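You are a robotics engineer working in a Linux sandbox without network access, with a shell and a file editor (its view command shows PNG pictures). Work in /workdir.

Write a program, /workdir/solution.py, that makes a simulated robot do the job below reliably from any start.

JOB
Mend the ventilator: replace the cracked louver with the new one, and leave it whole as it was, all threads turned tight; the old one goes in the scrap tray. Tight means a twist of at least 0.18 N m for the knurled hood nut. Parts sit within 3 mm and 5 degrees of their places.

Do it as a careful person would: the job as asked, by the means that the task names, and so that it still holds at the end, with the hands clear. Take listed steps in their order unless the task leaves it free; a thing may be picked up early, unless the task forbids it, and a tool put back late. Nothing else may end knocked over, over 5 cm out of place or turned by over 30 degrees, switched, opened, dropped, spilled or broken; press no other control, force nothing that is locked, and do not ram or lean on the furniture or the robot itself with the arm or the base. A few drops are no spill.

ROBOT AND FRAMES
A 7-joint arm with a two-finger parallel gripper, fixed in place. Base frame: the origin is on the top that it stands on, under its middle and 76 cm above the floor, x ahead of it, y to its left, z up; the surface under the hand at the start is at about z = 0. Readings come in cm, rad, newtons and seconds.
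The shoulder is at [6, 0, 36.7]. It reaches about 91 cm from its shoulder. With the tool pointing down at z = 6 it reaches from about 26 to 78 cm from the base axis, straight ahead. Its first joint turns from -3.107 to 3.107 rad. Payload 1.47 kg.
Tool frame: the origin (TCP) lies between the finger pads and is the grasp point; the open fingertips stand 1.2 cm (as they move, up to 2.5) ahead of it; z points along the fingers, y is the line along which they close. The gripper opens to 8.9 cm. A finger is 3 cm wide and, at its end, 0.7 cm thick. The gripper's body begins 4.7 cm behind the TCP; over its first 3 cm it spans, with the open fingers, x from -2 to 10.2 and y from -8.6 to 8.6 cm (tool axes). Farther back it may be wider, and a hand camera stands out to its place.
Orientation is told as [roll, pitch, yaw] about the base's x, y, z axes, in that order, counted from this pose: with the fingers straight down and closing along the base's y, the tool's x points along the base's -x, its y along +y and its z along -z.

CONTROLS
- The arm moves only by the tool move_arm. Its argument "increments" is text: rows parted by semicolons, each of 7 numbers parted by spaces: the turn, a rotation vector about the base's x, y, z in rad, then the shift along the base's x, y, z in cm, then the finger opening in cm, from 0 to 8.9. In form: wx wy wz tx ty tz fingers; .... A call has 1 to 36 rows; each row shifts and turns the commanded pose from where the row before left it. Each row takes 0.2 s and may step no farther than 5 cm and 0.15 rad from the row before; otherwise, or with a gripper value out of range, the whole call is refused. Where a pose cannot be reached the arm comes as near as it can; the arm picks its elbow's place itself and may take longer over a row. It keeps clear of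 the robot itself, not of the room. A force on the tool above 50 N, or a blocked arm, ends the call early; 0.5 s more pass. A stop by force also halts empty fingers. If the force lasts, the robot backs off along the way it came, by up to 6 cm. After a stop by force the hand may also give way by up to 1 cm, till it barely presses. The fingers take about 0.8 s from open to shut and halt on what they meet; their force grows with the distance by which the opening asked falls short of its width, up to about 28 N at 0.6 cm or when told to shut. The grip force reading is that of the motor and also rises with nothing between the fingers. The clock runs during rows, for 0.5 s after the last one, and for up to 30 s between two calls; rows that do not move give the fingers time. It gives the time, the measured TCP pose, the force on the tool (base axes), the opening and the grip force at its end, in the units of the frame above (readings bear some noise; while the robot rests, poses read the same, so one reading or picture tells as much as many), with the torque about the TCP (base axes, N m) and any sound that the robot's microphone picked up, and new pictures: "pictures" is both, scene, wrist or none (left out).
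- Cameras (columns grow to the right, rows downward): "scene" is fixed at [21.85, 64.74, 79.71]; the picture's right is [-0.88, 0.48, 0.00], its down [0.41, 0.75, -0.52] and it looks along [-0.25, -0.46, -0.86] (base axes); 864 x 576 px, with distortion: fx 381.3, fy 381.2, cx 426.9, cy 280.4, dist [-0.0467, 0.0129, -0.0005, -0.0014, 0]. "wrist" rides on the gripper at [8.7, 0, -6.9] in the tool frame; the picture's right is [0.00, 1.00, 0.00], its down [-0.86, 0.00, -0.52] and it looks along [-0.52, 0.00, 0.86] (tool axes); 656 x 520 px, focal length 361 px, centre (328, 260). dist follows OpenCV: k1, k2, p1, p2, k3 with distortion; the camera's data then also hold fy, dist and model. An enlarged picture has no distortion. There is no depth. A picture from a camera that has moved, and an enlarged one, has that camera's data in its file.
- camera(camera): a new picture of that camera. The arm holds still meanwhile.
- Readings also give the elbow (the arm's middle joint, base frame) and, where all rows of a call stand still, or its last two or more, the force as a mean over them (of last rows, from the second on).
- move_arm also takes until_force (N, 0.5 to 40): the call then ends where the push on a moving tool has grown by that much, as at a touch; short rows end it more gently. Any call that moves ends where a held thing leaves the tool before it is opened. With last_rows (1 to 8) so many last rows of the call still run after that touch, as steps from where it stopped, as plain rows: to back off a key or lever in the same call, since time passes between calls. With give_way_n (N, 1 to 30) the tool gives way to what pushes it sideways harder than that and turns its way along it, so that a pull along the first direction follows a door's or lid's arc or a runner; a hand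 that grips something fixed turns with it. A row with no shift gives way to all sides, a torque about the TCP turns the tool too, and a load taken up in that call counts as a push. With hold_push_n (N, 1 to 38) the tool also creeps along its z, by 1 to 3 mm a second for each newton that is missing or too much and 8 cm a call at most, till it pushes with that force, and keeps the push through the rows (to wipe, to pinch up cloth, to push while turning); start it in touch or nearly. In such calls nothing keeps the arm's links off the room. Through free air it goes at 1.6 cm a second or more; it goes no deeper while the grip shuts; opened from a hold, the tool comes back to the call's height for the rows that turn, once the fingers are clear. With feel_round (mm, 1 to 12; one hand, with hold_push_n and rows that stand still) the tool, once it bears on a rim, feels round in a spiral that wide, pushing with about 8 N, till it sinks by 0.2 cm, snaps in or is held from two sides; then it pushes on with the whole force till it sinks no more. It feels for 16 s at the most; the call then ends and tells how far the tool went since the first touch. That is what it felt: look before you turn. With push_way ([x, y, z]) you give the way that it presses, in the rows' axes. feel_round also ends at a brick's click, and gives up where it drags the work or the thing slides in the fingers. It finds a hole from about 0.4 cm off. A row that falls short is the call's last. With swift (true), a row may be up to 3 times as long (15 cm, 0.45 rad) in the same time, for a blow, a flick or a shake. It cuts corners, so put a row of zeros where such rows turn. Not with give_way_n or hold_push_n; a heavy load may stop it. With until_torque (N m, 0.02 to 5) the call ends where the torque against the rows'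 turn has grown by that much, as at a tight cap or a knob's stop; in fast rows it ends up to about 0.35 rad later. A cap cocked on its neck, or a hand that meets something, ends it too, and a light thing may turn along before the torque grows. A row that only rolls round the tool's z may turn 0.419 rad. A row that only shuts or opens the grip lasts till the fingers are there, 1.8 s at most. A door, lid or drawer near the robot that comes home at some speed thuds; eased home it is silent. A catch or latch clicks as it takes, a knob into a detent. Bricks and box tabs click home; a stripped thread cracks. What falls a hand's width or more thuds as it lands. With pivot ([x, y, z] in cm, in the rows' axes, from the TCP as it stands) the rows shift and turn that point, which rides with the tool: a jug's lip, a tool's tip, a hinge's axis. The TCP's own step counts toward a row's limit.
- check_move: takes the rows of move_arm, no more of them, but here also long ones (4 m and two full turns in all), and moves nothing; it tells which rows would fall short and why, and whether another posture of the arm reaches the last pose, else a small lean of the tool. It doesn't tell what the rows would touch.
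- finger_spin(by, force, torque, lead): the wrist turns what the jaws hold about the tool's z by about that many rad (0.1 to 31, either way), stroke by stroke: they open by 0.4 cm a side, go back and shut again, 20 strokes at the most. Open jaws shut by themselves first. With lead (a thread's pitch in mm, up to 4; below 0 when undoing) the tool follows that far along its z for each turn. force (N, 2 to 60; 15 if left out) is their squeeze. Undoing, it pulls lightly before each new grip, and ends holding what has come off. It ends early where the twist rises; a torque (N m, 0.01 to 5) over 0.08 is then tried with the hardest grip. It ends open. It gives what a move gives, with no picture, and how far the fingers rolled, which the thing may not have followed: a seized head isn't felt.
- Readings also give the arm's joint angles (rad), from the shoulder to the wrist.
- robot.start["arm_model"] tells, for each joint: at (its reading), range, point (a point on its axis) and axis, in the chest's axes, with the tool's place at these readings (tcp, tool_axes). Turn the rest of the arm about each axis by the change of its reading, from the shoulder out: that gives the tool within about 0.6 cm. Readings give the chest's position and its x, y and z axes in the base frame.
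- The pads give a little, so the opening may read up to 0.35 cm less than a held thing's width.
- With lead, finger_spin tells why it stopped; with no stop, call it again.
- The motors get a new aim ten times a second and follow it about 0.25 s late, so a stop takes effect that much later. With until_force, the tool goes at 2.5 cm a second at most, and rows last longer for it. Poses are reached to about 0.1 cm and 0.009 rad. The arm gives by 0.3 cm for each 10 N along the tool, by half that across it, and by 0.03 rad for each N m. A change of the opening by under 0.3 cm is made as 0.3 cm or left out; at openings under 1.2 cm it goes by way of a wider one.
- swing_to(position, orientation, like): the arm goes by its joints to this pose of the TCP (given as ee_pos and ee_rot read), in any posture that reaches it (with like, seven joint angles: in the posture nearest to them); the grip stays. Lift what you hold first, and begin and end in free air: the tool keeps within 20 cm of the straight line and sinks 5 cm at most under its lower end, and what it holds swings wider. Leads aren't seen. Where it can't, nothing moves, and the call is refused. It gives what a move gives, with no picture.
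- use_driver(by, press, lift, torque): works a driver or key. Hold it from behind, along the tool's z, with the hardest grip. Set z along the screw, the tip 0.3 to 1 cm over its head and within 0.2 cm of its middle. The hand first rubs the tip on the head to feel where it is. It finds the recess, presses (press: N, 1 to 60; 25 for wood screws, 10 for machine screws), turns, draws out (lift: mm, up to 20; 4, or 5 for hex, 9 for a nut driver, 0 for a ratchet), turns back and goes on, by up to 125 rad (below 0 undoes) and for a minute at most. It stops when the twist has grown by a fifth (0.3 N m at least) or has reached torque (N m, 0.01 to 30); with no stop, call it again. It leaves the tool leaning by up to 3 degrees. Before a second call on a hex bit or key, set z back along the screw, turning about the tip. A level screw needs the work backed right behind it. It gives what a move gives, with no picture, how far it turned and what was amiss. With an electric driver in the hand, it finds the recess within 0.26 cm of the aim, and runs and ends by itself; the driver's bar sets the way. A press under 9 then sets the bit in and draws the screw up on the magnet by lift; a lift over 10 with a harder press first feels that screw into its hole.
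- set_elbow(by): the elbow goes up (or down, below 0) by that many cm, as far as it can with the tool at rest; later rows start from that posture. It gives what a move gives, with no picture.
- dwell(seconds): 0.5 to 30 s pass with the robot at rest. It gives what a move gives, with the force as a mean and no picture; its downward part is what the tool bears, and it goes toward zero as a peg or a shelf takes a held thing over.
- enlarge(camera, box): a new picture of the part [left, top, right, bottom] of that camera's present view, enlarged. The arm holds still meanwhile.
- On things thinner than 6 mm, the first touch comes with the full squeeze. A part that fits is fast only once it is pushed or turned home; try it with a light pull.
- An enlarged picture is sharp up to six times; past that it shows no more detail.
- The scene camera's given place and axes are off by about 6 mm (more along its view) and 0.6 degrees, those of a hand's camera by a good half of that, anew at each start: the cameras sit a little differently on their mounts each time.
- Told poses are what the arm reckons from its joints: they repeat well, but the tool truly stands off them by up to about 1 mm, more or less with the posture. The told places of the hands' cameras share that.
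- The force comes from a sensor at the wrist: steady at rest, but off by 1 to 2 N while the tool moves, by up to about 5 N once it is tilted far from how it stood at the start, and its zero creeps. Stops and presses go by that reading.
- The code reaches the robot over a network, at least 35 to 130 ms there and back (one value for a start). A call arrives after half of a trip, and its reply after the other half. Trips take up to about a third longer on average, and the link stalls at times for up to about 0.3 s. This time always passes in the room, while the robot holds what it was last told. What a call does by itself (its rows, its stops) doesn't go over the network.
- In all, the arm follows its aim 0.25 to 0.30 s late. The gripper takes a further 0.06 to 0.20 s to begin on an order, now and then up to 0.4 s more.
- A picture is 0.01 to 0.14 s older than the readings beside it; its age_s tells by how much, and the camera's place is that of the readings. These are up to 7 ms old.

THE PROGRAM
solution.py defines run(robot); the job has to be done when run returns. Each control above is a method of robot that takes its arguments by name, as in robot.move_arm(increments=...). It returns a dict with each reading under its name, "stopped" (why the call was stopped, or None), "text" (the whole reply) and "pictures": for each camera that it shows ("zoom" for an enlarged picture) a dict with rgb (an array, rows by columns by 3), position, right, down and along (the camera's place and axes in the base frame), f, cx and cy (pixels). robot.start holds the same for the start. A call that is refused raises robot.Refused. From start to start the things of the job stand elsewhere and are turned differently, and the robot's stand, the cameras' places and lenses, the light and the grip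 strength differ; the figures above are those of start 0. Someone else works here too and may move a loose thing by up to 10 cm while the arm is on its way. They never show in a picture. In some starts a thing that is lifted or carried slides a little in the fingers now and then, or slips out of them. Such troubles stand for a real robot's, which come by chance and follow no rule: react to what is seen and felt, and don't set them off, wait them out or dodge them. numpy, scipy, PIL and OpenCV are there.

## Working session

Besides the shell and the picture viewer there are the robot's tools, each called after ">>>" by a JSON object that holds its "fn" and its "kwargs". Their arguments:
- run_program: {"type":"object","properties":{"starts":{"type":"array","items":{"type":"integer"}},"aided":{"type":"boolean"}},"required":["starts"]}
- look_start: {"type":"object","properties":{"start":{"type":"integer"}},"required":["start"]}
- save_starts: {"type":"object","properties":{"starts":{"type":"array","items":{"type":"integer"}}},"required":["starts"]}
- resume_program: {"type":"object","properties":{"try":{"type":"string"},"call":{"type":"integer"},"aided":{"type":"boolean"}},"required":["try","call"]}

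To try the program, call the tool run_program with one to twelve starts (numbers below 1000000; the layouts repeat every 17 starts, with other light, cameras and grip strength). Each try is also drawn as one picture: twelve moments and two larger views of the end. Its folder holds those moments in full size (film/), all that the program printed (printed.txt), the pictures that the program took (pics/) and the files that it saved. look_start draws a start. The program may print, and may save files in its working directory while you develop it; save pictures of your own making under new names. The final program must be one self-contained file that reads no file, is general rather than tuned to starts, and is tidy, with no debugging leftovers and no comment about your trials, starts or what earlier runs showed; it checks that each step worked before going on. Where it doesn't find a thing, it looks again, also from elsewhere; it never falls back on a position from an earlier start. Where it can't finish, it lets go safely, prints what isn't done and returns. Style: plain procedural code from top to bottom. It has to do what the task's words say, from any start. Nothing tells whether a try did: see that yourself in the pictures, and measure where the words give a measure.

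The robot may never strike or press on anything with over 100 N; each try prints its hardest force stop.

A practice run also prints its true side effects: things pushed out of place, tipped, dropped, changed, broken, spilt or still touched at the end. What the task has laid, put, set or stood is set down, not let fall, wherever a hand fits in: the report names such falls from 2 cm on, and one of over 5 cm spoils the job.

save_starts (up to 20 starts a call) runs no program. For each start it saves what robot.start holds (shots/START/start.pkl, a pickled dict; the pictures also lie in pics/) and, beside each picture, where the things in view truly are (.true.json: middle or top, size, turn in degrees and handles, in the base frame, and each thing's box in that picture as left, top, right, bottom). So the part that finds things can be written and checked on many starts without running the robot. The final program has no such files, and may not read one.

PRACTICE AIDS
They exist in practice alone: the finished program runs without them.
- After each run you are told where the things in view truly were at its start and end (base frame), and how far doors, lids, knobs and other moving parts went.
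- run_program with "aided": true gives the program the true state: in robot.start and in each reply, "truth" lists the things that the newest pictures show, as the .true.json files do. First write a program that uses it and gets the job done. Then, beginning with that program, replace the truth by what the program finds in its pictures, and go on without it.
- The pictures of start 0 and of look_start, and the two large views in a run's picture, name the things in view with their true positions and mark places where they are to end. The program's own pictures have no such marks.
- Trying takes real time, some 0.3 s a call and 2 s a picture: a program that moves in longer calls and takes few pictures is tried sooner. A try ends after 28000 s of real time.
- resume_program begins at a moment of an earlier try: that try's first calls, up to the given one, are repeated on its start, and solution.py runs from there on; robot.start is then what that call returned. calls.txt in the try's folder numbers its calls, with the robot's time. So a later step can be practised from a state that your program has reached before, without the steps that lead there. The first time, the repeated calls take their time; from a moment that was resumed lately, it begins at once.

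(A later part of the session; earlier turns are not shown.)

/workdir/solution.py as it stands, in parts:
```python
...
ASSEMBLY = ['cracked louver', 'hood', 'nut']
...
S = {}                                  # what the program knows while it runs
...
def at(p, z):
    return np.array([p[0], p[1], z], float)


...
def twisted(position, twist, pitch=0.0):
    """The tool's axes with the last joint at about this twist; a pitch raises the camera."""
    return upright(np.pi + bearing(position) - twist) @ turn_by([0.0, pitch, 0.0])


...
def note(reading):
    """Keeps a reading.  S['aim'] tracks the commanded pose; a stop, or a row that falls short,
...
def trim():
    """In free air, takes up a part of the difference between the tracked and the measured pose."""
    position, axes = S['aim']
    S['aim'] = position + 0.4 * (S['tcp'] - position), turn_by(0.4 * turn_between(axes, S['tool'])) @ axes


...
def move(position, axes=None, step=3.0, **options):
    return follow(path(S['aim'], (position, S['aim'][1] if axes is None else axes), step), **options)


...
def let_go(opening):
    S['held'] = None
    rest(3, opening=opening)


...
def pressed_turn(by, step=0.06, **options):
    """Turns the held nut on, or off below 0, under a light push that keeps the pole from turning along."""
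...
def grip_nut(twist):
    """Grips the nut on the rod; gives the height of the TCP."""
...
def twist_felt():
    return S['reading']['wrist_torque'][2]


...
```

View /tmp/m.png

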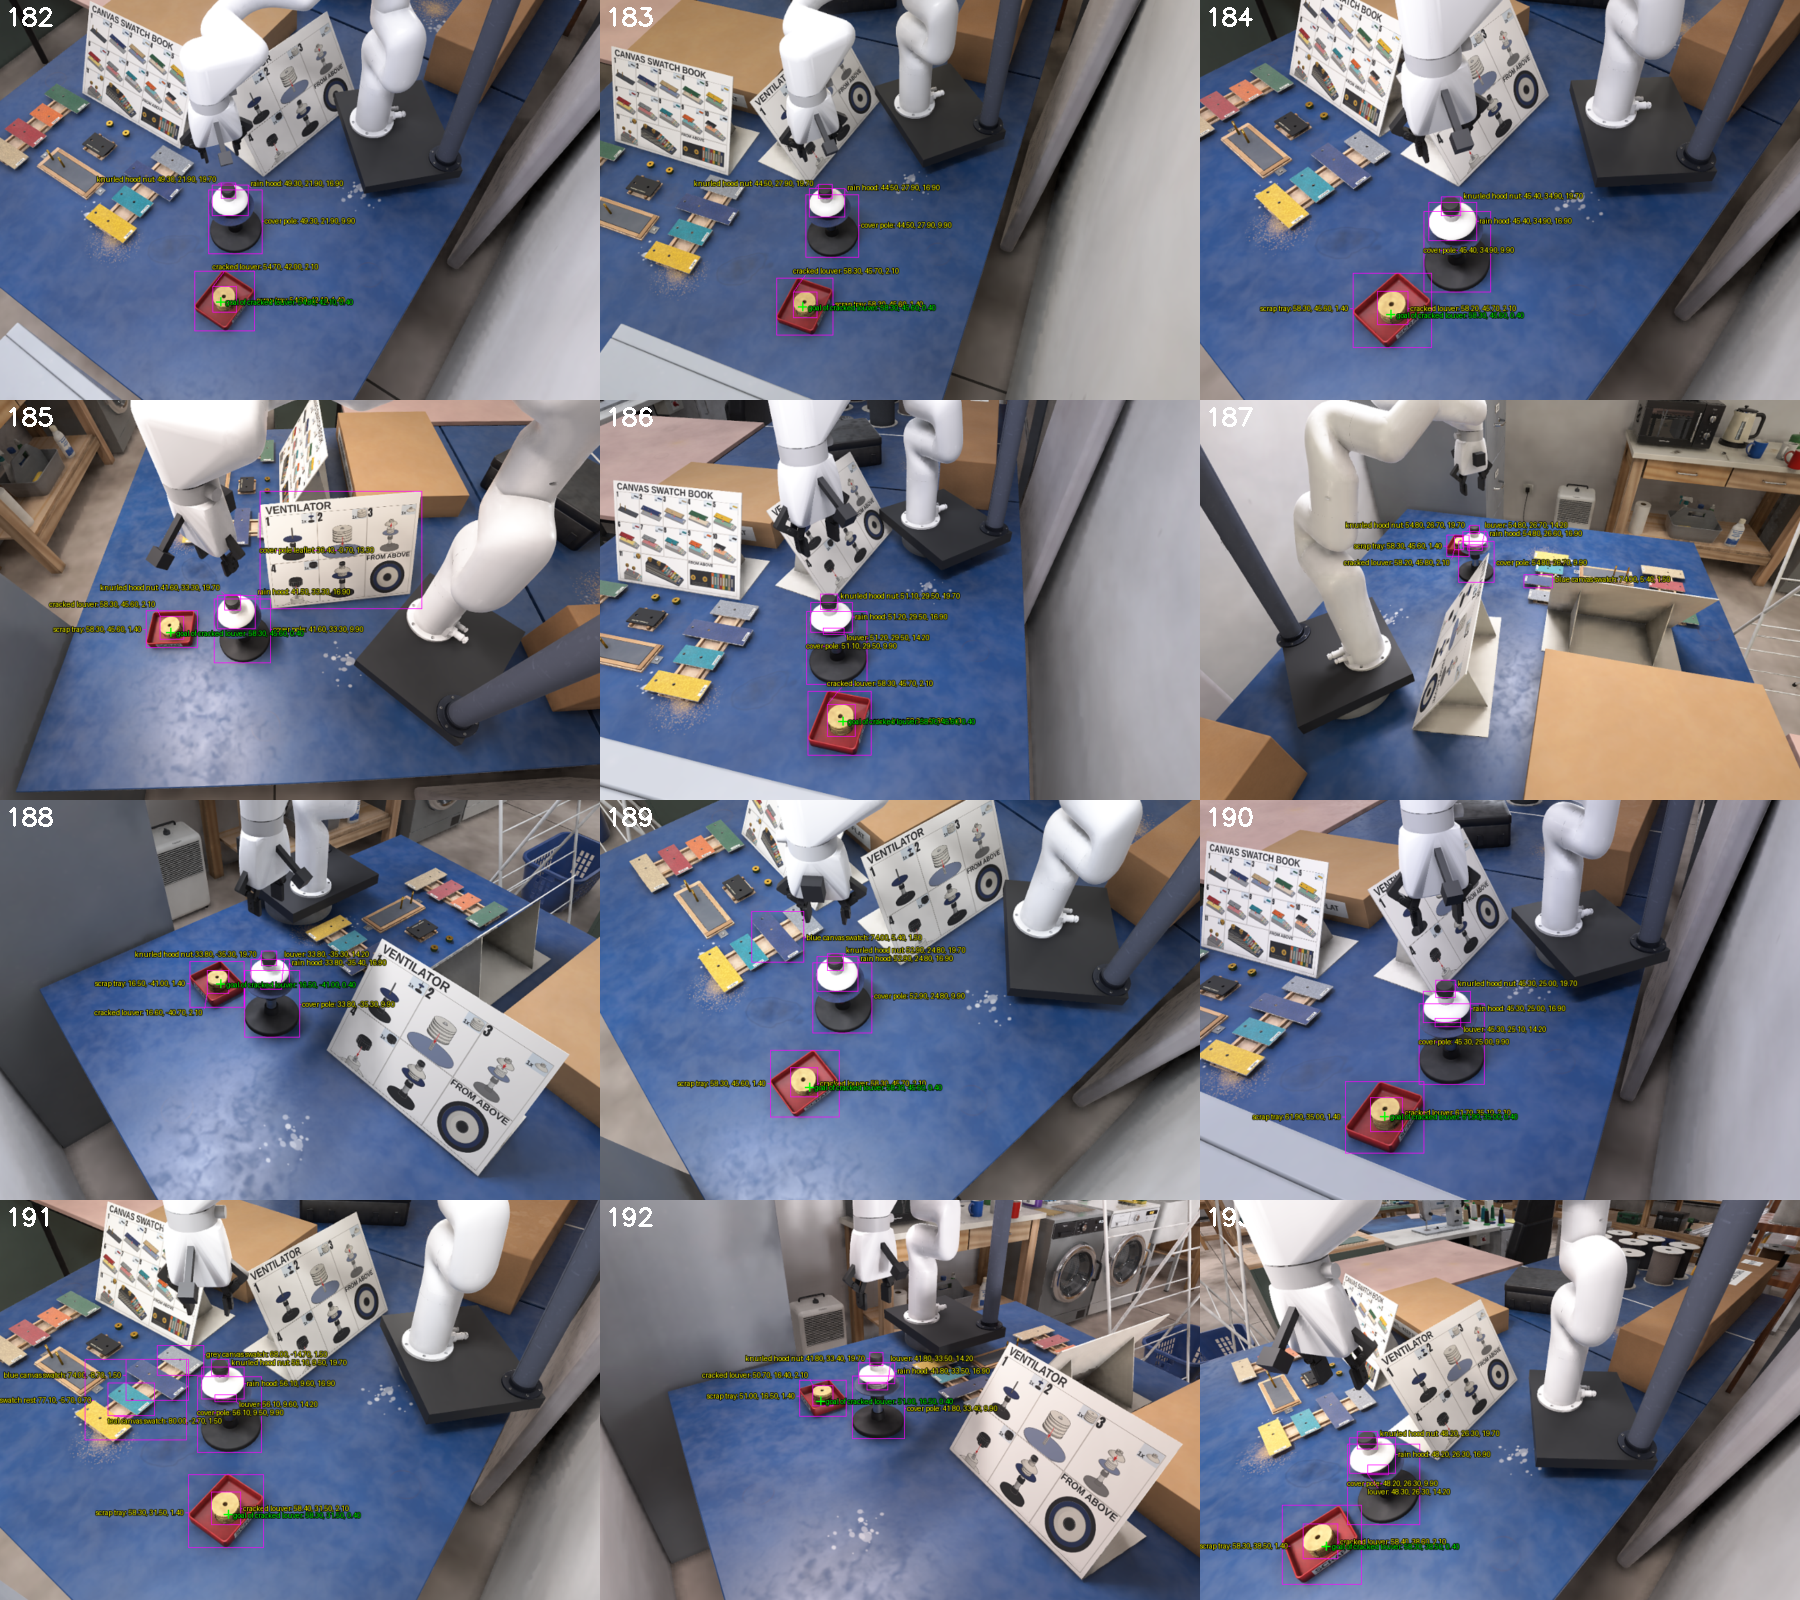

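View /tmp/n.png

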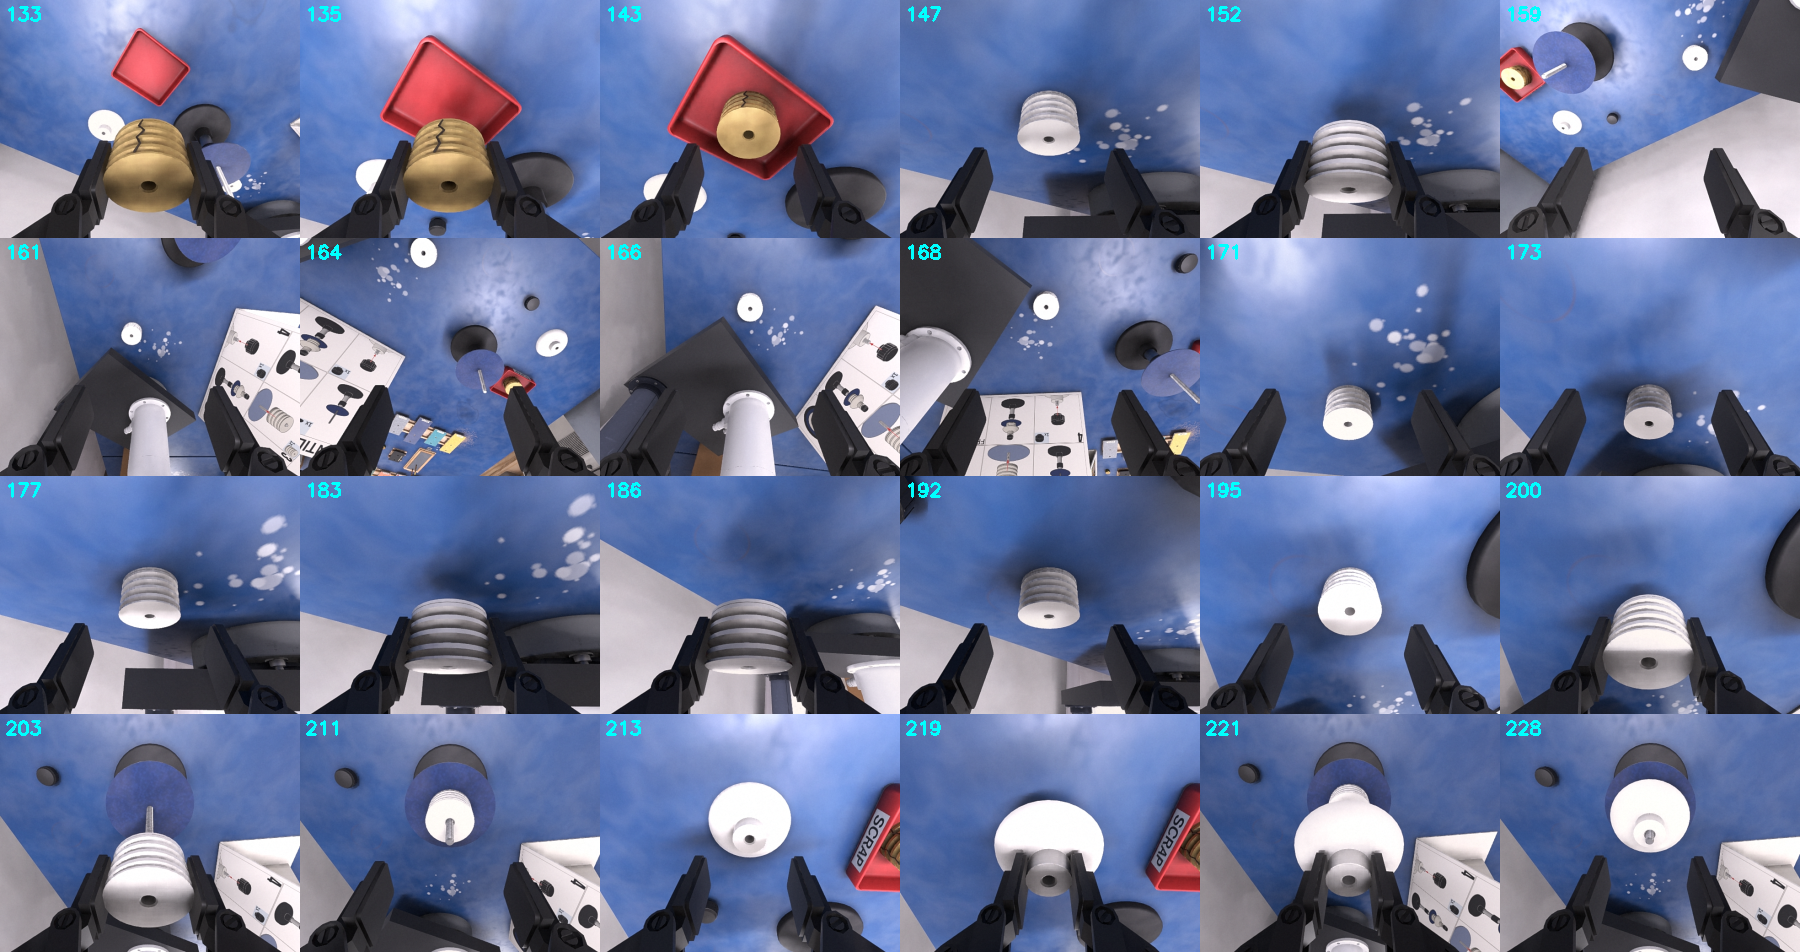

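```bash
cd /workdir && cat > dev/x_check.py <<'E'
def run(robot):
    S.clear()
    S.update({'robot': robot, 'opening': 5.95, 'held': None, 'on': list(ASSEMBLY), 'nut foot': 18.5, 'loose': {}, 'tray': None})
    note(robot.start)
    seen = robot.camera(camera='scene')['truth'] + robot.camera(camera='wrist')['truth']
    print([(x['name'], x['centre'], x.get('tilt')) for x in seen if 'louver' in x['name'] or 'hood' in x['name']])
    S['pole'] = at([x for x in seen if x['name'] == 'knurled hood nut'][0]['centre'], 0)
    move(at(S['pole'], 25.5), twisted(S['pole'], 1.0), opening=5.0)
    trim()
    zero = twist_felt()
    grip_nut(1.0)
    felt = []
    for _ in range(14):
        pressed_turn(-0.02)
        felt.append(round(float(twist_felt() - zero), 2))
    print('undoing twists', felt)
    let_go(6.0)
    move(at(S['pole'], 30))
E
cat /tmp/final_060.py dev/x_check.py > solution.py; tail -1 runs/061_start190/calls.txt; tail -1 runs/061_start185/calls.txt
```

```text
269 538.6 s move_arm
248 511.6 s move_arm
```

>>> {"fn": "resume_program", "kwargs": {"try": "061_start190", "call": 269, "aided": true}}

```text
start 190: the program ran to its end; ended at 561 s after 21 calls; force stops 0; side effects: none; picture: runs/062_start190/film.png
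truly, at the start (base frame, cm): cover pole middle [45.0, 25.2, 9.9], turned -126.0 degrees; louver middle [25.8, 17.6, 1.7], turned -16.0 degrees; rain hood middle [45.0, 25.2, 16.9], turned -126.0 degrees; knurled hood nut middle [45.0, 25.2, 19.7], turned -126.0 degrees; cracked louver middle [45.0, 25.2, 14.2], turned -126.0 degrees; scrap tray top [61.9, 35.0, 0.4], turned -135.0 degrees
truly, at the end (base frame, cm): cover pole middle [45.3, 25.0, 9.9], turned -128.0 degrees; louver middle [45.3, 25.1, 14.2], turned -36.0 degrees; rain hood middle [45.3, 25.0, 16.9], turned -139.0 degrees; knurled hood nut middle [45.3, 25.0, 19.7], turned 69.0 degrees; cracked louver middle [61.7, 35.1, 2.1], turned -175.0 degrees; scrap tray top [61.9, 35.0, 0.4], turned -135.0 degrees; scrap tray middle [61.9, 35.0, 1.4], turned -135.0 degrees
[('louver', [45.3, 25.1, 14.2], 0), ('rain hood', [45.3, 25.0, 16.9], 0), ('knurled hood nut', [45.3, 25.0, 19.7], 0), ('cracked louver', [61.7, 35.1, 2.1], 0), ('louver', [45.3, 25.1, 14.2], 0), ('rain hood', [45.3, 25.0, 16.9], 0), ('knurled hood nut', [45.3, 25.0, 19.7], 0), ('cracked louver', [61.7, 35.1, 2.1], 0)]
undoing twists [-0.21, -0.22, -0.19, -0.16, -0.19, -0.12, -0.2, -0.29, -0.16, -0.16, -0.2, -0.14, -0.16, -0.17]
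```

>>> {"fn": "resume_program", "kwargs": {"try": "061_start193", "call": 231, "aided": true}}

```text
start 193: the program ran to its end; ended at 487 s after 21 calls; force stops 0; side effects: none; picture: runs/063_start193/film.png
truly, at the start (base frame, cm): cover pole middle [48.2, 26.2, 9.9], turned -139.0 degrees; louver middle [32.4, 35.8, 1.7], turned 49.0 degrees; rain hood middle [48.2, 26.2, 16.9], turned -139.0 degrees; knurled hood nut middle [48.2, 26.2, 19.7], turned -139.0 degrees; cracked louver middle [48.2, 26.2, 14.2], turned -139.0 degrees; scrap tray top [58.3, 38.5, 0.4], turned -135.0 degrees; cover pole leaflet middle [35.9, -7.4, 13.3], turned -121.0 degrees
truly, at the end (base frame, cm): cover pole middle [48.2, 26.3, 9.9], turned -139.0 degrees; louver middle [48.3, 26.3, 14.2], turned 27.0 degrees; rain hood middle [48.2, 26.3, 16.9], turned -151.0 degrees; knurled hood nut middle [48.2, 26.3, 19.7], turned 80.0 degrees; cracked louver middle [58.4, 38.6, 2.1], turned 178.0 degrees; scrap tray top [58.3, 38.5, 0.4], turned -135.0 degrees; scrap tray middle [58.3, 38.5, 1.4], turned -135.0 degrees; cover pole leaflet middle [35.9, -7.4, 13.3], turned -121.0 degrees
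[('louver', [48.3, 26.3, 14.2], 0), ('rain hood', [48.2, 26.3, 16.9], 0), ('knurled hood nut', [48.2, 26.3, 19.7], 0), ('cracked louver', [58.4, 38.6, 2.1], 0), ('louver', [48.3, 26.3, 14.2], 0), ('rain hood', [48.2, 26.3, 16.9], 0), ('knurled hood nut', [48.2, 26.3, 19.7], 0), ('cracked louver', [58.4, 38.6, 2.1], 0)]
undoing twists [-0.34, -0.24, -0.3, -0.23, -0.16, -0.22, -0.17, -0.2, -0.15, -0.16, -0.15, -0.13, -0.11, -0.12]
```

```bash
cd /workdir && cp /tmp/final_060.py solution.py && md5sum solution.py runs/061_start193/solution.py runs/060_start170/solution.py
```

```text
4a737ef3da4f227d19d0fec2399b7ef1  solution.py
4a737ef3da4f227d19d0fec2399b7ef1  runs/061_start193/solution.py
4a737ef3da4f227d19d0fec2399b7ef1  runs/060_start170/solution.py
```

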